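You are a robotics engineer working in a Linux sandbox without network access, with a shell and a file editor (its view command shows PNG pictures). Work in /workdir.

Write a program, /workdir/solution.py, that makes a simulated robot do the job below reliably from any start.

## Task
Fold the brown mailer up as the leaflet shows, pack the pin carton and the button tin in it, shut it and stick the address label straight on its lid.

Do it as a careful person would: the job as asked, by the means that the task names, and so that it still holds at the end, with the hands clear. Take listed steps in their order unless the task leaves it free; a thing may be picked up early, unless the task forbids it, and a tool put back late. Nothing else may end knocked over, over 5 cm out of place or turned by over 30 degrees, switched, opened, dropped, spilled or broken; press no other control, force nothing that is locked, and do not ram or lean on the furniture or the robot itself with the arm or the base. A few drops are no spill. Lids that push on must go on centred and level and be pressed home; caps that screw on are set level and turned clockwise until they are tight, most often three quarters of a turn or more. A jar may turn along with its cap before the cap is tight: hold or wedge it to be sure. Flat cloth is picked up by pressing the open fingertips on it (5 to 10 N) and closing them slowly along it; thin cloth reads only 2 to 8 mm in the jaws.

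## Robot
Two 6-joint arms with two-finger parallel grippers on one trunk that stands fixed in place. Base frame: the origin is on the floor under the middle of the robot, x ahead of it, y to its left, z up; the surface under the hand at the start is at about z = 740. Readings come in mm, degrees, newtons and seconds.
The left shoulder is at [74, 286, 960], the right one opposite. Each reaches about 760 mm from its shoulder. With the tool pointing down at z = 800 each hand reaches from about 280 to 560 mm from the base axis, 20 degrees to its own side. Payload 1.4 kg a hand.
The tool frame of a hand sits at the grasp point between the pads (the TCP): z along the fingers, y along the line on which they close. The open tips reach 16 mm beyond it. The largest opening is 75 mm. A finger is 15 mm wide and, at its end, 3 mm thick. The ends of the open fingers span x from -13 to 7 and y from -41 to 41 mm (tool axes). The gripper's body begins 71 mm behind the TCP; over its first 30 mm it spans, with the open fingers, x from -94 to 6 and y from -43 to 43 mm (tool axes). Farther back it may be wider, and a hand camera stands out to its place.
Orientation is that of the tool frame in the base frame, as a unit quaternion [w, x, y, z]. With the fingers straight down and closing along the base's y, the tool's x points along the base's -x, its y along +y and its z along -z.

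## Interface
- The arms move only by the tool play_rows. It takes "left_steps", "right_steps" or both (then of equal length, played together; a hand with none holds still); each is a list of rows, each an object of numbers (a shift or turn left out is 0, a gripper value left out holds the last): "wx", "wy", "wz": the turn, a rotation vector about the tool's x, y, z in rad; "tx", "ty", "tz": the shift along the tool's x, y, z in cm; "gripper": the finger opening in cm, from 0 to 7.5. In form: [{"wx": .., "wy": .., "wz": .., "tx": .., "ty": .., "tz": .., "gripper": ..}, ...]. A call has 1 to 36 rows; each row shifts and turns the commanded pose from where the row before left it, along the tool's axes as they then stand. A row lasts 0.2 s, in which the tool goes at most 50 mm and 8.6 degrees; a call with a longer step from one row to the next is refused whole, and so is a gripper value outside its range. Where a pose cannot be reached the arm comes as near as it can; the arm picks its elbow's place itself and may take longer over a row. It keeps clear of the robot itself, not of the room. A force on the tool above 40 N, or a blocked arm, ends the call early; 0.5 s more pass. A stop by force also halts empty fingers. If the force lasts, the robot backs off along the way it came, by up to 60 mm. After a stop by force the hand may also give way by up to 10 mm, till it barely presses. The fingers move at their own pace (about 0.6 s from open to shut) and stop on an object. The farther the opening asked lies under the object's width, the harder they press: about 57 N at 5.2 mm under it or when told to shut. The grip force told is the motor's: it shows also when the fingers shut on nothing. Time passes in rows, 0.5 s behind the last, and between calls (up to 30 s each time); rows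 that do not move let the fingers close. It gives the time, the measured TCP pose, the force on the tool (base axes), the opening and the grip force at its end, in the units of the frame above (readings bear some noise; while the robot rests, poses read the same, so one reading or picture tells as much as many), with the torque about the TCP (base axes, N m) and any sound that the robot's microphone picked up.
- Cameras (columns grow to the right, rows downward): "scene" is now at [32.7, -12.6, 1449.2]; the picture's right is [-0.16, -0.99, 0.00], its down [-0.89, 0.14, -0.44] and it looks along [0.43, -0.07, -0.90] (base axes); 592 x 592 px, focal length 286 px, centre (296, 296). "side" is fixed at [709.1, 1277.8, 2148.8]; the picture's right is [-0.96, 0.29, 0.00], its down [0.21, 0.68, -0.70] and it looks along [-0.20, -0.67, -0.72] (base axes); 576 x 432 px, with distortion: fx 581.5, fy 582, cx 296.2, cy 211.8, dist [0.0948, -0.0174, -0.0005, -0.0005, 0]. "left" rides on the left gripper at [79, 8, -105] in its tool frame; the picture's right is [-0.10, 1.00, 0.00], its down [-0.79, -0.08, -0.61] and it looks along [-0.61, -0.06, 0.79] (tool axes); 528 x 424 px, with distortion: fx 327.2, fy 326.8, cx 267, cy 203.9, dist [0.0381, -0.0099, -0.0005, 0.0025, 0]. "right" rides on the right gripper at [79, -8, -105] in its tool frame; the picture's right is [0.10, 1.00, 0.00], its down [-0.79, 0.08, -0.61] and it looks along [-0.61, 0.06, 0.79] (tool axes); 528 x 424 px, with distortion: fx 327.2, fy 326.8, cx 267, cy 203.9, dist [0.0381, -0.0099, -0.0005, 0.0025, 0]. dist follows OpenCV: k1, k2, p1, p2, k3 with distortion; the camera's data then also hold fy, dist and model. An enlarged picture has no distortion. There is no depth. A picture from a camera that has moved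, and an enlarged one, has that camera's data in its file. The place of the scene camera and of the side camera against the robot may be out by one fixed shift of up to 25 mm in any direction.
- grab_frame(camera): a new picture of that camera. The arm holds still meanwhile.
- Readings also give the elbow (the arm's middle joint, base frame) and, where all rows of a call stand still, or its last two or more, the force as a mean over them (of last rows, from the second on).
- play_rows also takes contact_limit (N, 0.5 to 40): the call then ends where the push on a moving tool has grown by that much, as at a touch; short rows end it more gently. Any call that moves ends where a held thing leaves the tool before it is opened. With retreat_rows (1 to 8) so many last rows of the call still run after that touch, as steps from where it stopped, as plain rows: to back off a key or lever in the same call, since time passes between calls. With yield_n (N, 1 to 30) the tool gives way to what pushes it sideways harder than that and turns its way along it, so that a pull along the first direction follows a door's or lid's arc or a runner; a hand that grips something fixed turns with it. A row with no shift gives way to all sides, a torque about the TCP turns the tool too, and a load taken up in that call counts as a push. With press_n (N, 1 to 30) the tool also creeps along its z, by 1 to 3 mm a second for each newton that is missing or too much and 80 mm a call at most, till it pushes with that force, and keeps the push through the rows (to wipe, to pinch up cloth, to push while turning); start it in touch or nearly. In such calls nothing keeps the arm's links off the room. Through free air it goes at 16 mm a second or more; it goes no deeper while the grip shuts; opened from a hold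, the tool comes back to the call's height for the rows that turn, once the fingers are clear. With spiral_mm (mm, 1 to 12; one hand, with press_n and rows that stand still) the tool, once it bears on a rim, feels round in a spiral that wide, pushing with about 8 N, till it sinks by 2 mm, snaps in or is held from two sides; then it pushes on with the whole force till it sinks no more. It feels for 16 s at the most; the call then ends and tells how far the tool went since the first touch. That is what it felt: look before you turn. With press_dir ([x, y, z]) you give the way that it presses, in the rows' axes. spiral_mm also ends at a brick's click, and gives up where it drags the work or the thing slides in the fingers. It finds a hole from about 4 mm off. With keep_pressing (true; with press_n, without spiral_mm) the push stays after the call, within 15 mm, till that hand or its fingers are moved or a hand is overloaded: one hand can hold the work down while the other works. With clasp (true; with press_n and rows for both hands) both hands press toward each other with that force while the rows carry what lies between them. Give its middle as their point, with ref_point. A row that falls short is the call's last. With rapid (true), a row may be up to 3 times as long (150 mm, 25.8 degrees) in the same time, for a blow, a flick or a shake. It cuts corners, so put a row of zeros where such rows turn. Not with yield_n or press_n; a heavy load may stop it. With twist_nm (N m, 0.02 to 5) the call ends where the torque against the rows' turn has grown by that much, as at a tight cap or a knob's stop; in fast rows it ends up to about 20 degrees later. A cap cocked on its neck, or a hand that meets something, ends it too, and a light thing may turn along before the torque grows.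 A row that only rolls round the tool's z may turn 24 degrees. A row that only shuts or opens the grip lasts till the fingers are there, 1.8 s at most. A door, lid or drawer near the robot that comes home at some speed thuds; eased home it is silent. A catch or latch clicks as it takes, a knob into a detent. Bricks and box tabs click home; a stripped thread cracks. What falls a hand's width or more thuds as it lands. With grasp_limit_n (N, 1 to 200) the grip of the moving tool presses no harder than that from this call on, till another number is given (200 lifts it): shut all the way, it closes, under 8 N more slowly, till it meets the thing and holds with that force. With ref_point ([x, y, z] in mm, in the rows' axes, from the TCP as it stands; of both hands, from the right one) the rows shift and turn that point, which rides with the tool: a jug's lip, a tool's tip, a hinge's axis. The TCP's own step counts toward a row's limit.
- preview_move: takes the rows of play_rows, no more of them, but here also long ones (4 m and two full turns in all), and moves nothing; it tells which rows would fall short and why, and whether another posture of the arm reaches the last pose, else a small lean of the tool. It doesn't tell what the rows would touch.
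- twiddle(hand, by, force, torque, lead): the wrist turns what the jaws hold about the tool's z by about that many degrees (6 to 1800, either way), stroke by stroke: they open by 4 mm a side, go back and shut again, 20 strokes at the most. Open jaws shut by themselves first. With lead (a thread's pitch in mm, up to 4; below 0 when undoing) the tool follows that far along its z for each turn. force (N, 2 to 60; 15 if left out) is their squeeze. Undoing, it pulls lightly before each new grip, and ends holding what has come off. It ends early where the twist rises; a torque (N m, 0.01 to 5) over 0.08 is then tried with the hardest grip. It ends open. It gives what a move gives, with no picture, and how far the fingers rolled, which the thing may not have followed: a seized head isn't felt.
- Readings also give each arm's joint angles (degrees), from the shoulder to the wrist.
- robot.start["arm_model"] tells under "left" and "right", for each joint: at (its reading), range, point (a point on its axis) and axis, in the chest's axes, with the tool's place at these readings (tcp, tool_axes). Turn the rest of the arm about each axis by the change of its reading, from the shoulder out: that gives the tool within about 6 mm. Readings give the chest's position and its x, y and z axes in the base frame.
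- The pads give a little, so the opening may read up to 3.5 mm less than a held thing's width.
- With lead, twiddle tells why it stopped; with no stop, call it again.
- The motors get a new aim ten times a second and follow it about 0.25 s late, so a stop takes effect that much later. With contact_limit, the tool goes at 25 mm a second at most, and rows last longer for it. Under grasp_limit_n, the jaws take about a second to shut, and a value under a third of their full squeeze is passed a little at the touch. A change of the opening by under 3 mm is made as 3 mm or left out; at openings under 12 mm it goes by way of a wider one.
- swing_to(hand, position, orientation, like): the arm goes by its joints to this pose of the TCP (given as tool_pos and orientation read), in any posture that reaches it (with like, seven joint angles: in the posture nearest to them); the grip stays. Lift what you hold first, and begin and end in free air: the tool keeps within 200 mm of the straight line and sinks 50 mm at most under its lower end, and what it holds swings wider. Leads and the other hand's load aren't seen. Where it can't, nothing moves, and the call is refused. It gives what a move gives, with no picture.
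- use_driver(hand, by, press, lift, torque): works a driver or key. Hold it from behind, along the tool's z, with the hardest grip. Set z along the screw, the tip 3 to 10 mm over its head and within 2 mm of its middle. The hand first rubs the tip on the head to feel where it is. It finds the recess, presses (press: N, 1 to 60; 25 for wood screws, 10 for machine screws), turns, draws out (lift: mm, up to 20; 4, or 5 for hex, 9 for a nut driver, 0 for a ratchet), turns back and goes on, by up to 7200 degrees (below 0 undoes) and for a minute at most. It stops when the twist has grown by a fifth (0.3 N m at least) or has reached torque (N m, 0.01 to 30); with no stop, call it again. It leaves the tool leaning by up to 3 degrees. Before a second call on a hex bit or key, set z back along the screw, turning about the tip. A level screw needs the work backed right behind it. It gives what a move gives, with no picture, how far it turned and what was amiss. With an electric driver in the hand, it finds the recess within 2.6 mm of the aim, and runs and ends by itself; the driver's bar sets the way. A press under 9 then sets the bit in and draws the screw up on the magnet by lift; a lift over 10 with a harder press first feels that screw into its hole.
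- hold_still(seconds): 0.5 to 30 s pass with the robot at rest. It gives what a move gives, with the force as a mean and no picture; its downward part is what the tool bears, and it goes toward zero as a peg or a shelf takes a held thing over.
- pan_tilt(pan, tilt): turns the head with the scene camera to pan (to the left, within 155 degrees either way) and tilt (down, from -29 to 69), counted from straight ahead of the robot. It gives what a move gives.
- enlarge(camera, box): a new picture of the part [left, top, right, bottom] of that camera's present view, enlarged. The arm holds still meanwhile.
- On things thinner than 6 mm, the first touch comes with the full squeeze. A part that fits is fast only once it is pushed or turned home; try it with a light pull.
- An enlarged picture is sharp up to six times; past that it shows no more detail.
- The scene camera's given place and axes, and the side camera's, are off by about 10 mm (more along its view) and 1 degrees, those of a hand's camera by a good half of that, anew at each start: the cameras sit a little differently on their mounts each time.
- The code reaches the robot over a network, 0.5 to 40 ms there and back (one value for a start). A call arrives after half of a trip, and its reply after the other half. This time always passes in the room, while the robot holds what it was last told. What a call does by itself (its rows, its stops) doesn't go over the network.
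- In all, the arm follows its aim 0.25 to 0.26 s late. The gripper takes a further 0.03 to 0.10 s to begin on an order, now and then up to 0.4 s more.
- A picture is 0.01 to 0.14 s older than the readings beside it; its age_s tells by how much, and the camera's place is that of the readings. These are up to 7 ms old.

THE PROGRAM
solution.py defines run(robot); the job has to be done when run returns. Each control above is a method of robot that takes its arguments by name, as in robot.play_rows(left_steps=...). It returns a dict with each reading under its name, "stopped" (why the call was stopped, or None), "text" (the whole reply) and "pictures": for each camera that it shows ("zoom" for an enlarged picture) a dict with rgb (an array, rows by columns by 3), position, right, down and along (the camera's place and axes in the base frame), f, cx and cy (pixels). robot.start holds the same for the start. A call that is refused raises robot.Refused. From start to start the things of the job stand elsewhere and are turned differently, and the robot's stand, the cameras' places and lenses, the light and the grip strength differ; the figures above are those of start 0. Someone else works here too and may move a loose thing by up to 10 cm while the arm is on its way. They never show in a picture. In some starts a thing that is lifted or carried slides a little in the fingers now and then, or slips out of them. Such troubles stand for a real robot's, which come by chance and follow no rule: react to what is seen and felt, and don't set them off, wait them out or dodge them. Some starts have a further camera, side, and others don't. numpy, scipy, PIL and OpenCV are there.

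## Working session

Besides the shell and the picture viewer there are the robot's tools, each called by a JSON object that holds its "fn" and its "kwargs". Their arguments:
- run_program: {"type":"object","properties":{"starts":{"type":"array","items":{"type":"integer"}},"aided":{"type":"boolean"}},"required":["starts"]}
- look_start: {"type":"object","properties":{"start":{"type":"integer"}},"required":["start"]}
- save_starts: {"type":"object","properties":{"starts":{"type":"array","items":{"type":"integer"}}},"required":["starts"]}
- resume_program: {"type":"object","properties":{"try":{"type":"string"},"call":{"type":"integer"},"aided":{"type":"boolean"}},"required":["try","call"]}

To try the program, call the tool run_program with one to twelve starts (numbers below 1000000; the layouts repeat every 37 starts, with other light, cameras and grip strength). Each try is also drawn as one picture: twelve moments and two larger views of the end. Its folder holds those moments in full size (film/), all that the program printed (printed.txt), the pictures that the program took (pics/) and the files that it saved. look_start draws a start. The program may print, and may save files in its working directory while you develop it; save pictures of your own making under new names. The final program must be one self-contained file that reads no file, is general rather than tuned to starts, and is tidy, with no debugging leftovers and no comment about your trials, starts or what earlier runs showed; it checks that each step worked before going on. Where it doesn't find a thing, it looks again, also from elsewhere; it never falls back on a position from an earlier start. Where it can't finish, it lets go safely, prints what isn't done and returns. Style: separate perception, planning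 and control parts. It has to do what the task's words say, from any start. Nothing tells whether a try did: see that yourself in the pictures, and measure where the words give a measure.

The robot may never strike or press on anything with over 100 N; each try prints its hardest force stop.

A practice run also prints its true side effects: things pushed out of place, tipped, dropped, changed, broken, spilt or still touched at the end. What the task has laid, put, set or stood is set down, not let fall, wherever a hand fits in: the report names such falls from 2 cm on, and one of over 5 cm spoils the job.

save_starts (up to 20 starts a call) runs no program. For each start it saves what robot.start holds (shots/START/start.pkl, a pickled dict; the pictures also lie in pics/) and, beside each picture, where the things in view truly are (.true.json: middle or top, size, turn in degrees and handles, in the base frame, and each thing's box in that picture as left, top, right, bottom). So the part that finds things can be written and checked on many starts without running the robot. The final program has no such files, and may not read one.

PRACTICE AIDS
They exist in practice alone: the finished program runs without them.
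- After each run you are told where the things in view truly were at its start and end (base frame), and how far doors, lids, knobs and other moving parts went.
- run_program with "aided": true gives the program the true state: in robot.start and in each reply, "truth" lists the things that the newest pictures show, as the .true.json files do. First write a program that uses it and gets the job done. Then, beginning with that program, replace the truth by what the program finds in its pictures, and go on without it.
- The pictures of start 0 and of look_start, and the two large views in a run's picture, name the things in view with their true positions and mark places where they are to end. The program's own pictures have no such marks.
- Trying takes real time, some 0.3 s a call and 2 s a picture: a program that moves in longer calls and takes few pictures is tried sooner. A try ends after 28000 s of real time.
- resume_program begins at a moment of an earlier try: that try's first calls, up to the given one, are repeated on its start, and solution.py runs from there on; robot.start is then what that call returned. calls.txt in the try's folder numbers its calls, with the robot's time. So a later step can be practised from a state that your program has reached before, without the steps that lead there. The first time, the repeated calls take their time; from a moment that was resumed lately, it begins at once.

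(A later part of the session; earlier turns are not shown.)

```bash
cd /workdir && cat src/f_control.py src/b_model.py
```

```text
# =========================================================================== control: moving the arms

def eased(lengths):
    """Where, counted in steps of these lengths, a move is after each row if it starts, slows down and ends softly."""
    paces = np.maximum(lengths, 3)
    for i in reversed(range(len(paces) - 1)):
        paces[i] = min(paces[i], paces[i + 1] + 5)
    times = np.r_[0, np.cumsum(np.maximum(lengths / paces, 1))]
    speeds = np.r_[0.2, 0.55, np.ones(int(np.ceil(times[-1])) - 1), 0.6, 0.28, 0.08]
    return np.interp(np.cumsum(speeds) / speeds.sum(), times / times[-1], range(len(times)))


class Motion:
    """Plays joint paths as rows, allowing for the joints' friction, and keeps the arms' state up to date."""

    DRAG = np.radians([0.05, 0.18, 0.15, 0.48, 0.52, 0.5])

    def __init__(self, robot):
        self.robot = robot
        self.arms = [Arm(robot.start, hand) for hand in HANDS]
        self.command = {hand: tool_frame(robot.start, hand) for hand in HANDS}
        self.asked = {arm.hand: arm.opening for arm in self.arms}
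        self.lead = {hand: np.zeros(6) for hand in HANDS}
        self.reply = robot.start
        self.clicks = 0  # calls in which the microphone has picked up a click

    def read(self, reply):
        """Take each arm's joint angles from the rounded readings of its joints and of its tool together."""
        self.reply = reply
        self.clicks += bool(re.search("heard:.*click", reply["text"]))
        for arm in self.arms:
            rough, told = np.radians(reply[arm.hand + "_joint angles"])[JOINTS], tool_frame(reply, arm.hand)
            T, points, axes = linkage(rough, arm.side)
            J = np.vstack([np.cross(axes, T[:3, 3] - points).T / 80, axes.T, np.eye(6)])
            miss = np.r_[(told[:3, 3] - T[:3, 3]) / 80, rotvec(told[:3, :3] @ T[:3, :3].T), np.zeros(6)]
            q = rough + np.linalg.lstsq(J, miss, rcond=None)[0]
            arm.way = np.clip(arm.way + (q - arm.q) / np.radians(0.2), -1, 1)
            arm.q, arm.opening = q, reply[arm.hand + "_gripper_width"]

    def rebase(self, *arms):
        """After a stop the robot's commands lie where the tools are."""
        for arm in arms:
            self.command[arm.hand], self.lead[arm.hand] = tool_frame(self.reply, arm.hand), np.zeros(6)
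            self.asked[arm.hand], arm.aim = None, arm.q.copy()

    def trim(self, arm, share):
        """Put a share of a free arm's miss down to the robot's command lying elsewhere than thought."""
        told, aimed = linkage(np.array([arm.q, arm.aim]), arm.side)[0]
        command, twist = self.command[arm.hand], rotvec(told @ inverse(aimed))
        self.command[arm.hand] = frame(command[:3, 3] + share * (told - aimed)[:3, 3],
                                       rot(share * twist / 2) @ command[:3, :3])

    def row(self, arm, q, opening):
        hand, limit = arm.hand, np.radians(0.3)
        self.lead[hand] = np.clip(self.lead[hand] + 2 * (q - arm.aim), -self.DRAG, self.DRAG)
        goal = linkage(np.clip(q + self.lead[hand], LOW + limit, HIGH - limit), arm.side)[0]
        far, angle = gap(self.command[hand], goal)
        goal = blend(self.command[hand], goal, 1 / max(1, far / 49, angle / 8.4))
        step = inverse(self.command[hand]) @ goal
        self.command[hand], arm.aim = goal, np.array(q)
        row = dict(zip(("wx", "wy", "wz", "tx", "ty", "tz"), map(float, np.r_[rotvec(step), step[:3, 3] / 10])))
        if opening is not None and opening != self.asked[hand]:
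            self.asked[hand] = opening
            row["gripper"] = float(np.clip(opening / 10, 0, 7.5))
        return row

    def play(self, tracks, carrying=False, **options):
        """Play for one or both arms a track of (joint readings, opening); False if the robot stopped early.

        Card that gives way between the fingers ends a call as a lost load does, so the tracks are then taken up again.
        """
        done, count = 0, max(map(len, tracks.values()))
        while done < count:
            size = int(np.ceil((count - done) / np.ceil((count - done) / 36)))
            rows = {arm.hand + "_steps": [self.row(arm, *row) for row in track[done:done + size]] for arm, track in tracks.items()}
            self.read(self.robot.play_rows(**rows, **options))
            text = self.reply["text"]
            if self.reply["stopped"]:
                held = {arm: [(arm.aim, None)] * 2 for arm in self.arms if arm not in tracks}
                emptied = re.search(r"row (\d+).*held thing left", text)
                self.rebase(*self.arms)
                if carrying or not (emptied and held and self.play(held, carrying=True)):
                    return False
                size = int(emptied[1])
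            elif "now the measured" in text or "out of reach" in text:
                self.rebase(*tracks)
                return False
            done += size
        return True

    def glide(self, arm, rows, openings, wait=0, **options):
        """Play rows of joint readings with a soft start and end; the fingers move by 4 mm or more at a time."""
        opening = arm.opening if self.asked[arm.hand] is None else self.asked[arm.hand]
        table = np.vstack([np.r_[arm.aim, opening], np.c_[rows, np.broadcast_to(openings, len(rows))]])
        poses, track, last = linkage(table[:, :6], arm.side)[0], [], table[-1, -1]
        marks = eased(gap(poses[:-1], poses[1:])[0])
        for *q, wanted in np.transpose([np.interp(marks, range(len(table)), column) for column in table.T]):
            if abs(wanted - opening) >= 4 or abs(wanted - last) < 0.01:
                opening = last if abs(wanted - last) < 4 else wanted
            track.append((q, opening))
        return self.play({arm: track + track[-1:] * round(wait / 0.2)}, **options)

    def settle(self, arm, within=0.9):
        """Correct the command of an arm until its tool is where it was sent; False if something is in its way."""
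        last = np.inf
        for _ in range(3):
            far, angle = gap(arm.aimed, arm.pose)
            if far < within and angle < 0.8:
                break
            if far > max(5, 0.7 * last):
                return False
            last = far
            self.trim(arm, 0.9)
            self.lead[arm.hand] = np.clip(self.lead[arm.hand] + (arm.aim - arm.q) / 2, -self.DRAG, self.DRAG)
            self.play({arm: [(arm.aim, None)] * 2})
        return True

    def loaded(self, arm, step, base):
        """The pose to aim at for the tool to stay at a step's pose and to exert its force there."""
        pose = base @ step.pose
        if step.force is None:
            return pose
        q = arm.reach(pose)[0]
        return arm.pose_at(q + arm.GIVE * (arm.levers(q, step.foot) @ base[:3, :3] @ step.force))

    def follow(self, arm, steps, base):
        """Take a hand through steps that are given against base; False if the robot stopped early."""
        poses, openings = [arm.aimed], [arm.opening if self.asked[arm.hand] is None else self.asked[arm.hand]]
        for step, following in zip(steps, steps[1:] + [None]):
            if arm.reach(base @ step.pose)[1] < -3:
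                raise Trouble(f"the {arm.hand} arm cannot reach")
            part = between(poses[-1], self.loaded(arm, step, base), step.pace, 6)
            poses += list(part)
            openings += list(np.linspace(openings[-1], step.opening, len(part) + 1)[1:])
            if following and following.squeeze == step.squeeze and not (step.wait or step.exact):
                continue
            if not self.glide(arm, arm.reach(np.array(poses[1:]))[0], openings[1:], step.wait, grasp_limit_n=step.squeeze):
                return False
            if step.exact and not self.settle(arm):
                return False
            poses, openings = poses[-1:], openings[-1:]
        return True

    def follow_together(self, courses, base):
        """Take both hands through their steps, keeping time with each other."""
        poses = {arm: [arm.aimed] for arm in courses}
        for steps in zip(*courses.values()):
            goals = {arm: self.loaded(arm, step, base) for arm, step in zip(courses, steps)}
            count = max(len(between(poses[arm][-1], goal, steps[0].pace, 6)) for arm, goal in goals.items())
            for arm, goal in goals.items():
                poses[arm] += list(blend(poses[arm][-1], goal, np.arange(1, count + 1) / count))
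        return self.play({arm: [(q, None) for q in arm.reach(np.array(each))[0]] for arm, each in poses.items()})


# =========================================================================== control: taking pictures

class Eyes:
    """Takes views, and keeps what has been learnt about the cameras."""

    def __init__(self, robot, arms):
        self.robot, self.arms = robot, {arm.hand: arm for arm in arms}
        pictures = robot.start["pictures"]
        self.lenses = {name: (each["f"], [each["cx"], each["cy"]], each["rgb"].shape[1::-1]) for name, each in pictures.items()}
        self.fixed = {name: camera_frame(each) for name, each in pictures.items() if name not in HANDS}
        self.balances = {}

    def view(self, camera, points=None):
        """What a camera sees, enlarged to some points if they are given."""
        arm, (f, middle, size) = self.arms.get(camera), self.lenses[camera]
        T, low, high = arm.camera_at(arm.q, arm.way) if arm else self.fixed[camera], np.zeros(2), np.array(size)
        if points is not None:
            local = apply(inverse(T), points)
            pixels = local[:, :2] / np.maximum(local[:, 2:], 1) * f + middle
            low = np.clip(pixels.min(0), 0, high - 60)
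            high = np.clip(pixels.max(0), low + 60, high)
        picture = self.robot.enlarge(camera=camera, box=[int(each) for each in (*low, *high)])["pictures"]["zoom"]
        balls = [each.balls(each.q + each.strain(each.q), each.opening)[0] for each in self.arms.values()]
        view = View(picture, T, balls, self.balances.get(camera))
        self.balances[camera] = view.balance
        return view


# =========================================================================== the things of the job

TABLE = 740.0
TABLE_FRICTION = 0.62
CARD = 2.8
CREASE_SPRING = 0.0115  # N mm for each degree and each mm of a crease's length
ITEM_HEIGHT = 17.0
ITEMS = {"pin carton": (90, 52), "button tin": (80, 50)}
LABEL = (60, 85)
FEEDER_HEIGHT = 75.0


def mirrored(half):
    return half + [(-x, y) for x, y in reversed(half)]


def blank_panels():
    """The flat blank, x to its right and y to its back: name -> (parent, point on the crease, outward, outline)."""
    panels = {
        "base": (None, (0, 0), (0, 1), mirrored([(93.3, -54), (93.3, 54)])),
        "front": ("base", (0, -54), (0, -1),
                  mirrored([(3, -101), (8, -104), (11, -111.6), (89.9, -111.6), (89.9, -54)])),
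        "back": ("base", (0, 54), (0, 1), mirrored([(89.9, 54), (89.9, 112)])),
        "lid": ("back", (0, 112), (0, 1), mirrored([(82.3, 112), (82.3, 216.6)])),
        "tuck": ("lid", (0, 216.6), (0, 1),
                 mirrored([(77.5, 216.6), (77.5, 247), (75.7, 256), (70.5, 263.5), (63, 267.5), (55, 268.7)])),
    }
    ear = [(89.9, 57.6), (137, 57.6), (140.3, 61), (140.3, 95), (115, 108.7), (89.9, 110.2)]
    for letter, s in (("R", 1), ("L", -1)):
        sided = {
            "outer": ("base", (93.3, 0), [(93.3, -55.6), (151.2, -55.6), (151.2, 55.6), (93.3, 55.6)]),
            "top": ("outer" + letter, (151.2, 0), [(151.2, -51.5), (158.1, -51.3), (158.1, 51.3), (151.2, 51.5)]),
            "inner": ("top" + letter, (158.1, 0), [(158.1, -51.3), (215.2, -49), (215.2, 49), (158.1, 51.3)]),
            "back_ear": ("back", (89.9, 83), ear),
            "front_ear": ("front", (89.9, -83), [(x, -y) for x, y in reversed(ear)]),
            "wing": ("lid", (82.3, 164), [(82.3, 115.5), (92, 117.1), (100, 121.1), (108, 127.3), (118, 138.6),
                                          (131.4, 158), (131.4, 193.3), (82.3, 210.6)]),
        }
        for name, (parent, (x, y), outline) in sided.items():
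            panels[name + letter] = (parent, (s * x, y), (s, 0), [(s * a, b) for a, b in outline][::s])
    return {name: (parent, np.r_[point, 0.0], np.r_[outward, 0.0], np.c_[outline, np.zeros(len(outline))])
            for name, (parent, point, outward, outline) in panels.items()}


PANELS = blank_panels()
HULLS = {name: outline[cv2.convexHull(outline[:, :2].astype(np.float32), returnPoints=False).ravel()]
         for name, (_, _, _, outline) in PANELS.items()}
BOUNDS = np.stack([np.pad(bounds(hull), ((12 - len(hull), 0), (0, 0)), "edge") for hull in HULLS.values()], 1)


def among(names):
    """For each panel, whether it is one of the names."""
    return np.array([name in names for name in PANELS])


def hanging_on(name):
    """A panel and all that turn with it."""
    return [name] + [each for child in PANELS if PANELS[child][0] == name for each in hanging_on(child)]


def crease_length(name):
    _, _, outward, outline = PANELS[name]
    return np.ptp(outline @ np.cross(outward, EZ))


def side_panels(letter):
    return [name + letter for name in ("outer", "top", "inner", "front_ear", "back_ear")]


def side_at_home(letter):
    """The folds that a side fixes once its tabs are in their slots."""
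    return dict(zip(side_panels(letter), (90, 82, 98, 90, 90)), front=90, back=90)


class Mailer:
    """Where the mailer lies (x, y, yaw) and how far each crease is folded (degrees).

    Beside the creases, heel is how far the base is tipped to its right, and rear how far to its back.
    """

    def __init__(self, place, **folds):
        self.place = np.array(place, float)
        self.folds = {**dict.fromkeys([*PANELS, "heel", "rear"], 0.0), **folds}
        self.base = level_frame(self.place, TABLE + CARD / 2)
        self.known = {"base": about(93.3 * np.sign(self["heel"]) * EX, EY, self["heel"]) @ about(54 * EY, -EX, self["rear"])}

    def __getitem__(self, name):
        return self.folds[name]

    def but(self, place=None, **folds):
        return Mailer(self.place if place is None else place, **{**self.folds, **folds})

    def towards(self, other, count):
        """Shapes that lead in equal steps to another one."""
        return [self.but(**{name: self[name] + (other[name] - self[name]) * (i + 1) / count for name in self.folds})
                for i in range(count)]

    def offset(self, other):
        """How far at most the base's corners lie from those of another mailer."""
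        return norm(apply(self.base, HULLS["base"]) - apply(other.base, HULLS["base"])).max()

    def slope(self, name):
        """Degrees between a panel and the table."""
        return np.degrees(np.arccos(np.clip(self.folded(name)[2, 2], -1, 1)))

    def folded(self, name):
        """Frame that takes a panel's points from the flat blank to where they are against the base."""
        if name not in self.known:
            parent, point, outward, _ = PANELS[name]
            self.known[name] = self.folded(parent) @ about(point, [outward[1], -outward[0], 0], self[name])
        return self.known[name]

    def crease(self, name):
        """Frame on a panel's crease, against the base: x along it, y where the panel lies unfolded, z inward."""
        parent, point, outward, _ = PANELS[name]
        return self.folded(parent) @ frame(point, np.c_[[outward[1], -outward[0], 0], outward, EZ])

    @cached_property
    def frames(self):
        return np.array([self.folded(name) for name in PANELS])

    @cached_property
    def planes(self):
        return np.einsum("kpi,pij->kpj", BOUNDS, np.linalg.inv(self.frames))

    @cached_property
    def own_corners(self):
        return np.vstack([apply(self.folded(name), hull) for name, hull in HULLS.items()])

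    @property
    def corners(self):
        return apply(self.base, self.own_corners)

    @cached_property
    def flat(self):
        """For each panel, whether it lies on the table."""
        return np.array([abs(hull @ T[2, :3] + T[2, 3]).max() < 8 for T, hull in zip(self.frames, HULLS.values())])

    def distances(self, points):
        """For each panel, how far points that are given against the base lie from it."""
        return outside(self.planes, CARD, points)

    def distance(self, points):
        return self.distances(apply(inverse(self.base), points)).min(0)

    def side_is_home(self, letter):
        return self["outer" + letter] > 80 and self["top" + letter] + self["inner" + letter] > 168

    def holds(self, item):
        corners = apply(inverse(self.base) @ item.T, item.outline)
        return (np.abs(corners) < [90, 58, 45]).all()


class World:
    """What is known of the table and of the things on it."""

    def __init__(self):
        self.mailer = self.label = None
        self.things = {"leaflet": Prism(frame([800, 0, 890]), rectangle(340, 900), 300)}
        self.edge = np.array([1, 0, -330.0])

    def on_table(self, points):
        """How far points lie behind the table's near edge."""
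        return points[..., :2] @ self.edge[:2] + self.edge[2]
```

```bash
cd /workdir && cat dev/h.py; cat dev/ti.sh dev/tr.sh; cat exp/s1.py; for s in 2 13 16 17 24 25 26 27 30 31 33 34; do echo $s $(ls runs/129_start$s | grep ck | sed 's/ck//;s/.txt//' | sort -n | tr '\n' ' '); done
```

```text
# ---- dev harness
import pickle,time,re,base64,zlib,io
np.set_printoptions(suppress=True,linewidth=200,precision=1,legacy="1.25")
NM={'front wall':'front','back wall':'back','lid':'lid','tuck flap':'tuck'}
for a,b in (('left','L'),('right','R')):
    NM.update({a+' outer wall':'outer'+b,a+' wall top':'top'+b,a+' inner wall':'inner'+b,a+' back ear':'back_ear'+b,a+' front ear':'front_ear'+b,a+' lid wing':'wing'+b})
def sh(f): return ' '.join(f"{k.replace('front_ear','fe').replace('back_ear','be').replace('outer','o').replace('inner','i').replace('top','t').replace('wing','w')}={v:.0f}" for k,v in f.items() if abs(v)>1.5)
T0=time.time(); CAP=3900
class Spy:
    def __init__(s,r): s.r=r; s.start=r.start; s.n=0; s.zooms=0; s.tr={}; s.ang={}; s.note(r.start); s.ims=[]; s.cams={}; s.t=0
    def note(s,r):
        s.seen={}; s.t=r.get('time_s',getattr(s,'t',0))
        for t in r.get('truth',[]):
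            s.tr[t['name']]=t
            if t['name'][13:] in NM: s.seen[NM[t['name'][13:]]]=t['now']
        s.ang.update(s.seen)
    def __getattr__(s,k):
        def f(**kw):
            if time.time()-T0>CAP: raise TimeoutError('cap')
            s.n+=1; s.zooms+=k=="enlarge"; r=getattr(s.r,k)(**kw); s.note(r)
            if k=='play_rows':
                ex=[l for l in r['text'].split('\n') if l and not re.match(r'(left_|right_|time_s|chest|head|left joints|right joints|truth|stops so far)',l)]
                if ex: say('   !',s.n,str(ex)[:130])
            return r
        return f
    def mailer(s):
        b=s.tr['brown mailer']; return Mailer([*b['centre'][:2],b['yaw']],**s.ang)
    def pic(s,tag,cams=('scene','side'),c=None,rad=200):
        c=apply(JOBS[0].mailer.base,[0,20,50]) if c is None else c
        for cam in cams:
            if cam in HANDS: im=s.grab_frame(camera=cam)['pictures'][cam]['rgb']
            else:
                if cam not in s.cams:
                    try: s.cams[cam]=s.grab_frame(camera=cam)['pictures'][cam]
                    except Exception: s.cams[cam]=None
                p=s.cams[cam]
                if p is None: continue
                d=c-p['position'];z=d@p['along'];u=d@p['right']/z*p['f']+p['cx'];v=d@p['down']/z*p['f']+p['cy'];w=rad/z*p['f']
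                im=s.enlarge(camera=cam,box=[int(u-w),int(v-w*.75),int(u+w),int(v+w*.75)])['pictures']['zoom']['rgb']
            im=cv2.cvtColor(im,cv2.COLOR_RGB2BGR);h=im.shape[0];k=min(h,int(im.shape[1]*.75));im=cv2.resize(im[(h-k)//2:(h+k)//2],(400,300),interpolation=cv2.INTER_AREA)
            cv2.putText(im,tag,(3,14),0,.5,(0,255,255),1);s.ims.append(im)
    def done(s):
        if s.ims:
            n=min(4,len(s.ims))
            ims=s.ims+[0*s.ims[0]]*(-len(s.ims)%n);cv2.imwrite('m.png',np.vstack([np.hstack(ims[i:i+n]) for i in range(0,len(ims),n)]))
class P_(pickle.Pickler):
    def persistent_id(s,o):
        if isinstance(o,Spy): return 'spy'
        if isinstance(o,type) and globals().get(o.__name__) is o and o.__module__==__name__: return o.__name__
class U_(pickle.Unpickler):
    def persistent_load(s,k): return s.spy if k=='spy' else globals()[k]
SUM=[]; QLOG=[]
QUIET=False
def say(*a): QUIET or print(*a); print(*a,file=TR,flush=True); SUM.append(' '.join(map(str,a)))
STATE=None; VERBOSE=False; PICS=None
def stepwise(mo,spy):
    f=Motion.follow
    def follow(self,arm,steps,base,**kw):
        if not VERBOSE or len(steps)>30: return f(self,arm,steps,base,**kw)
        for st in steps:
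            old=dict(spy.ang); ok=f(self,arm,[st],base,**kw); r=self.reply; m=spy.mailer(); iB=inverse(m.base)
            print(f"    {spy.n} {arm.hand[0]} tip={apply(iB@arm.pose,TIP).round()} e={(iB[:3,:3]@(apply(arm.pose,TIP)-apply(arm.aimed,TIP))).round()} F={(iB[:3,:3]@r[arm.hand+'_ft_force']).round()} w={arm.opening:.0f}/{r[arm.hand+'_finger_force']:.0f} B={apply(inverse(base),m.base[:3,3])[:2].round()},{wrap(m.place[2]-bearing(base[:3,0])):.0f},{spy.tr['brown mailer']['tilt']}",sh({k:v for k,v in spy.seen.items() if abs(v-old.get(k,0))>1}))
            if PICS and len(steps)>3: spy.pic(str(spy.n),PICS,rad=150)
            if not ok: return False
        return True
    Motion.follow=follow
_rd=Motion.read; TR=open('trace.txt','w'); OLD={}
def _read(s,r):
    before=[a.q.copy() for a in s.arms]; op=[a.opening for a in s.arms]; _rd(s,r); spy=SPY[0]; j=JOBS[0]
    if j.mailer is None or j.world.label is None: return
    m=tm() if spy.tr else j.mailer; iB=inverse(m.base); o=f'{spy.n} t={spy.t:.0f}'
    for a,q,w in zip(s.arms,before,op):
        if abs(a.q-q).max()>.004 or abs(a.opening-w)>1:
            o+=f" {a.hand[0]} tip={apply(iB@a.pose,TIP).round()} e={(iB[:3,:3]@(apply(a.pose,TIP)-apply(a.aimed,TIP))).round()} F={(iB[:3,:3]@r[a.hand+'_ft_force']).round()} w={a.opening:.0f}"
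    if spy.tr: o+=f" B={m.place.round()},{spy.tr['brown mailer']['tilt']} "+' '.join(sh({k:99}).replace('99',f'{v:.0f}') for k,v in spy.seen.items() if abs(v-OLD.get(k,0))>1.5); OLD.update({k:v for k,v in spy.seen.items() if abs(v-OLD.get(k,0))>1.5})
    lb=spy.tr.get('address label')
    if lb and OLD.get('lb',lb['centre']+[lb['yaw']])!=lb['centre']+[lb['yaw']]: T=iB@true('address label'); o+=f" LB={T[:3,3].round()},{bearing(T[:3,0]):.0f},{lb['tilt']}"
    if lb: OLD['lb']=lb['centre']+[lb['yaw']]
    print(re.sub(r'\.(?=[ \]])','',re.sub(' +',' ',o)).replace('[ ','['),r['stopped'] or '',file=TR,flush=True)
Motion.read=_read
VLOG=[]; LOOKS=[]; SPY=[]; JOBS=[]
_vi=View.__init__
def _vinit(s,picture,T,balls=(),balance=None):
    s.k=len(VLOG); cv2.imwrite(f'v{s.k}.jpg',picture['rgb'][...,::-1],[cv2.IMWRITE_JPEG_QUALITY,96,cv2.IMWRITE_JPEG_SAMPLING_FACTOR,cv2.IMWRITE_JPEG_SAMPLING_FACTOR_444])
    VLOG.append(dict(k=s.k,n=SPY[0].n,p={k:v for k,v in picture.items() if k!='rgb'},T=T,balls=balls,balance=balance)); _vi(s,picture,T,balls,balance)
View.__init__=_vinit
def dump(): pickle.dump(dict(views=VLOG,looks=LOOKS,fits=FITS),open('log.pkl','wb'))
def save(s):
    spy=SPY[0]; b=io.BytesIO(); r=s.motion.reply; s.motion.reply={k:v for k,v in r.items() if k!='pictures'}
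    P_(b).dump((s.__dict__,spy.n,spy.tr,spy.ang)); open(f'ck{spy.n}.txt','w').write('STATE='+repr(base64.b64encode(zlib.compress(b.getvalue())))+'\n')
_sl=Job.slide
def _slide(s,r): say('  slide to',r[-1].round()); _sl(s,r)
Job.slide=_slide
_pf=Hands.perform
def perform(s,plan,*a,**k):
    T=plan.stroke.poses[0]; print(file=TR,end='\n',*(f"  do {plan.arm.hand[0]} z={T[:3,2].round(1)} at={T[:3,3].round()} n={len(plan.stroke.steps)}",'hold '+str(plan.hold.poses[2][:3,3].round()) if plan.hold else ''))
    return _pf(s,plan,*a,**k)
Hands.perform=perform
TRUST=True
def hook(j):
    spy=SPY[0]; look=Lookout.look; cal=Lookout.calibrate; fi=Lookout.find_item; fl=Lookout.find_label
    def true(n):
        t=spy.tr[n]; return j.D@level_frame([*t['centre'][:2],t['yaw']],t['centre'][2])
    def tm():
        T=true('brown mailer'); m=spy.mailer().but([*T[:2,3],bearing(T[:3,0])]); tl=spy.tr['brown mailer']['tilt']
        if tl>3 and m['back']<60: m=m.but(rear=tl); m=m.but(m.place-np.r_[m.base[:2,:2]@m.folded('base')[:2,3],0])
        return m
    j_=dict(last=None)
    def calibrate_(s):
        cal(s)
        if spy.tr: j.D=j.mailer.base@inverse(spy.mailer().base); say('cal',j.mailer.place,spy.mailer().place,round(spy.t))
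        save(j)
    def look_(s,*a,**k):
        n0=len(VLOG); pred=j.mailer; del QLOG[:]
        if not TRUST: globals()['track']=lambda views,l,m:(m,1)
        look(s,*a,**k); est=j.mailer; t=tm() if spy.tr else est; last=getattr(j,'last',pred)
        LOOKS.append(dict(views=list(range(n0,len(VLOG))),n=spy.n,things={k:(v.T,v.outline,v.thickness) for k,v in j.world.things.items()},tilt=spy.tr['brown mailer']['tilt'] if spy.tr else 0,**{k:(m.place,m.folds) for k,m in dict(pred=pred,est=est,true=t,last=last).items()}))
        if not TRUST: j.world.mailer=t
        j.last=j.mailer
        err=sh({k:est[k]-t[k] for k in t.folds if abs(est[k]-t[k])>(7 if 'ear' in k else 4)})+(' P'+str(est.place-t.place) if norm((est.place-t.place)[:2])>2.5 or abs(wrap(est.place[2]-t.place[2]))>1 else '')
        say(f"#{spy.n} t={spy.t:.0f}",t.place.round() if gap(t.base,last.base)[0]>3 else '',sh({k:v+1e-3*0 for k,v in t.folds.items() if abs(v-last[k])>2.5}),'TILT' if LOOKS[-1]['tilt']>3 else '','ERR '+err if TRUST and err else '',QLOG if len(QLOG)>1 or QLOG[0]<.8 else ''); save(j); dump()
    def cmp(n,T):
        if n in spy.tr: d=inverse(true(n))@T; say('   ',n,'err',d[:2,3],round(wrap(bearing(d[:3,0]),180),1),'at',true(n)[:3,3].round())
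    def fi_(s,n,*a,**k): fi(s,n,*a,**k); cmp(n,j.world.things[n].T)
    def fl_(s): fl(s); cmp('address label',j.world.label)
    Lookout.look,Lookout.calibrate,Lookout.find_item,Lookout.find_label=look_,calibrate_,fi_,fl_
    globals().update(true=true,tm=tm)
STATES={}; run0=run
def tell(*a): print(*a,file=TR,flush=True)
_tk=track
def track(*a): m,q=_tk(*a); QLOG.append(round(q,2)); return m,q
_dp=displaced
def displaced(v,m):
    r=_dp(v,m); t=tm() if SPY[0].tr else r
    if r is not m or t.offset(m)>6: say('   glance',v[0].k,'moved',round(r.offset(m)),'true',round(t.offset(m)),'left',round(t.offset(r)))
    return r
_ft=fit_thing; FITS=[]
def fit_thing(v,n,T,s):
    R,q=_ft(v,n,T,s); d=inverse(T)@R; k='address label' if n=='label' else n; e=''
    FITS.append(dict(views=[x.k for x in v],Ts=[x.T for x in v],name=n,T=T,s=s,true=true(k) if k in SPY[0].tr else None))
    if k in SPY[0].tr: E=inverse(true(k))@R; e=f"err {E[:3,3]} {wrap(bearing(E[:3,0]),180):.1f} tilt {SPY[0].tr[k]['tilt']}"
    say('   fit',n,v[0].k,'d',d[:3,3],np.degrees(rotvec(d)),f'q={q:.2f}',e); return R,q
_ti=Trouble.__init__
def _tinit(s,*a): Exception.__init__(s,*a); print('TROUBLE',SPY[0].n,*a); tell('TROUBLE',*a)
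Trouble.__init__=_tinit
def whole(job,spy,first=0,last=99):
    st=dict(list(job.steps().items())[first:last]); J=Job
    class Fake:
        def __getattr__(s,k): globals()['Job']=J; return getattr(job,k)
        def steps(s): globals()['Job']=J; return st
    globals()['Job']=lambda r:Fake(); run0(spy.r)
    if spy.tr: m=spy.mailer(); iB=inverse(tm().base); print('END',sh(m.folds),*[f"{n[-6:]} {(iB@true(n))[:3,3].round()} {bearing((iB@true(n))[:3,0]):.0f}" for n in ('address label',*ITEMS)])
def run(robot):
    global STATE; t=robot.start['time_s']; STATE=STATES[min(STATES,key=lambda k:abs(k-t))] if t>1 else None
    spy=Spy(robot); SPY.append(spy); job=Job.__new__(Job) if STATE else Job(spy); hook(job); JOBS.append(job); t0=time.time(); stepwise(None,spy)
    if STATE:
        u=U_(io.BytesIO(zlib.decompress(base64.b64decode(STATE)))); u.spy=spy
        d,spy.n,tr,ang=u.load(); job.__dict__.update(d); spy.tr={**tr,**spy.tr}; spy.ang={**ang,**spy.ang}
    try: main(job,spy)
    except Exception:
        import traceback; print(traceback.format_exc()[-400:] if 'Trouble' not in traceback.format_exc()[-100:] else traceback.format_exc()[-80:])
    dump(); spy.done(); print('real',round(time.time()-t0),'cpu',round(time.process_time()))
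#!/bin/bash
# trace of the first tuck-in
awk '/^#.*wL=(9|10|11)[0-9]/{f=1} f' /workdir/runs/$1/trace.txt | grep -v '^[0-9]* t=[0-9]* B=[^a-z]*$' | sed 's/ t=[0-9]*//' | awk -v n=${2:-1} '{print} /^#.*lid=/{c++; if(c>=n && NR>1) exit}' | cut -c1-170
#!/bin/bash
awk -v a=$2 -v b=$3 '{n=$1+0; if(n>0)c=n} c>=a && c<=b' /workdir/runs/$1/trace.txt | grep -v '^[0-9]* t=[0-9]* B=[^a-z]*$' | cut -c1-190
QUIET=True
def main(j,spy): whole(j,spy)
2 63 84 102 120 140 159 177 192 211 229 249 266 284 301 320 337 354 373 389 408 434 455 487 502 530 548 581 655 670 695 717 740 757 788 811 832 853 875 898 904 928 951 974 996 1020
13 62 89 107 125 147 168 189 209 228 244 261 279 294 310 327 344 362 381 397 416 434 450 469 484 502 530 555 574 609 627 643 649 664 689 703 738 755 839 865 883 913 937 960 982 1004 1028 1034 1060 1084 1108 1130 1153
16 62 96 121 158 176 194 216 235 257 276 294 313 330 348 367 386 403 417 434 451 469 486 502 519 536 553 570 586 614 632 647 679 696 722 739 774 849 880 904 929 951 967 995 1017 1041 1062 1088 1108 1114 1137 1160 1182 1206
17 63 86 112 130 149 169 188 207 224 242 261 276 291 309 327 344 360 379 396 415 432 450 472 489 507 525 558 575 598 628 717 741 755 781 806 837 864 889 912 935 956 980 986 1008 1032 1053 1078 1104
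24 62 83 102 122 141 160 181 202 221 242 263 281 295 314 332 351 370 385 402 417 433 450 475 489 509 528 562 589 623 697 720 734 760 786 801 829 853 878 901 925 950 972 978 1000 1025 1051 1077 1103
25 62 84 102 120 139 160 181 200 221 240 258 276 295 312 331 347 363 381 397 416 433 449 466 490 509 527 544 577 593 618 650 723 745 761 787 811 840 866 890 911 934 960 982 988 1012 1037 1061 1081 1104
26 63 84 102 123 144 166 187 205 221 238 253 270 289 308 326 343 362 378 395 411 427 444 460 477 502 519 535 568 584 607 621 653 745 760 786 812 838 855 885 907 929 951 975 997 1003 1029 1055 1078 1099 1121
27 62 84 96 134 165 183 201 220 242 263 284 304 322 341 358 374 389 404 422 440 458 477 495 514 540 557 577 610 626 651 666 700 781 806 822 851 874 898 921 947 971 977 999 1024 1050 1073 1098
30 62 85 103 124 143 164 179 197 214 232 249 266 285 302 316 335 354 380 395 414 433 467 491 525 608 634 651 682 708 747 771
31 62 84 102 123 142 161 182 202 218 237 253 272 289 308 327 346 364 370 388 407 426 445 462 481
33 63 86 117 142 160 179 201 224 243 260 279 297 316 334 352 368 385 402 419 438 464 484 501 531 555 590 666 693 716 740 755 787 812 837 859 883 906 912 935 956 980 1004 1025
34 62 84 102 123 145 164 182 201 217 232 251 269 288 306 324 341 360 378 397 416 434 450 473 490 509 540 555 580 612 685 709 731 746 775 802 823 848 871 895 901 925 946 969 994 1015
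```

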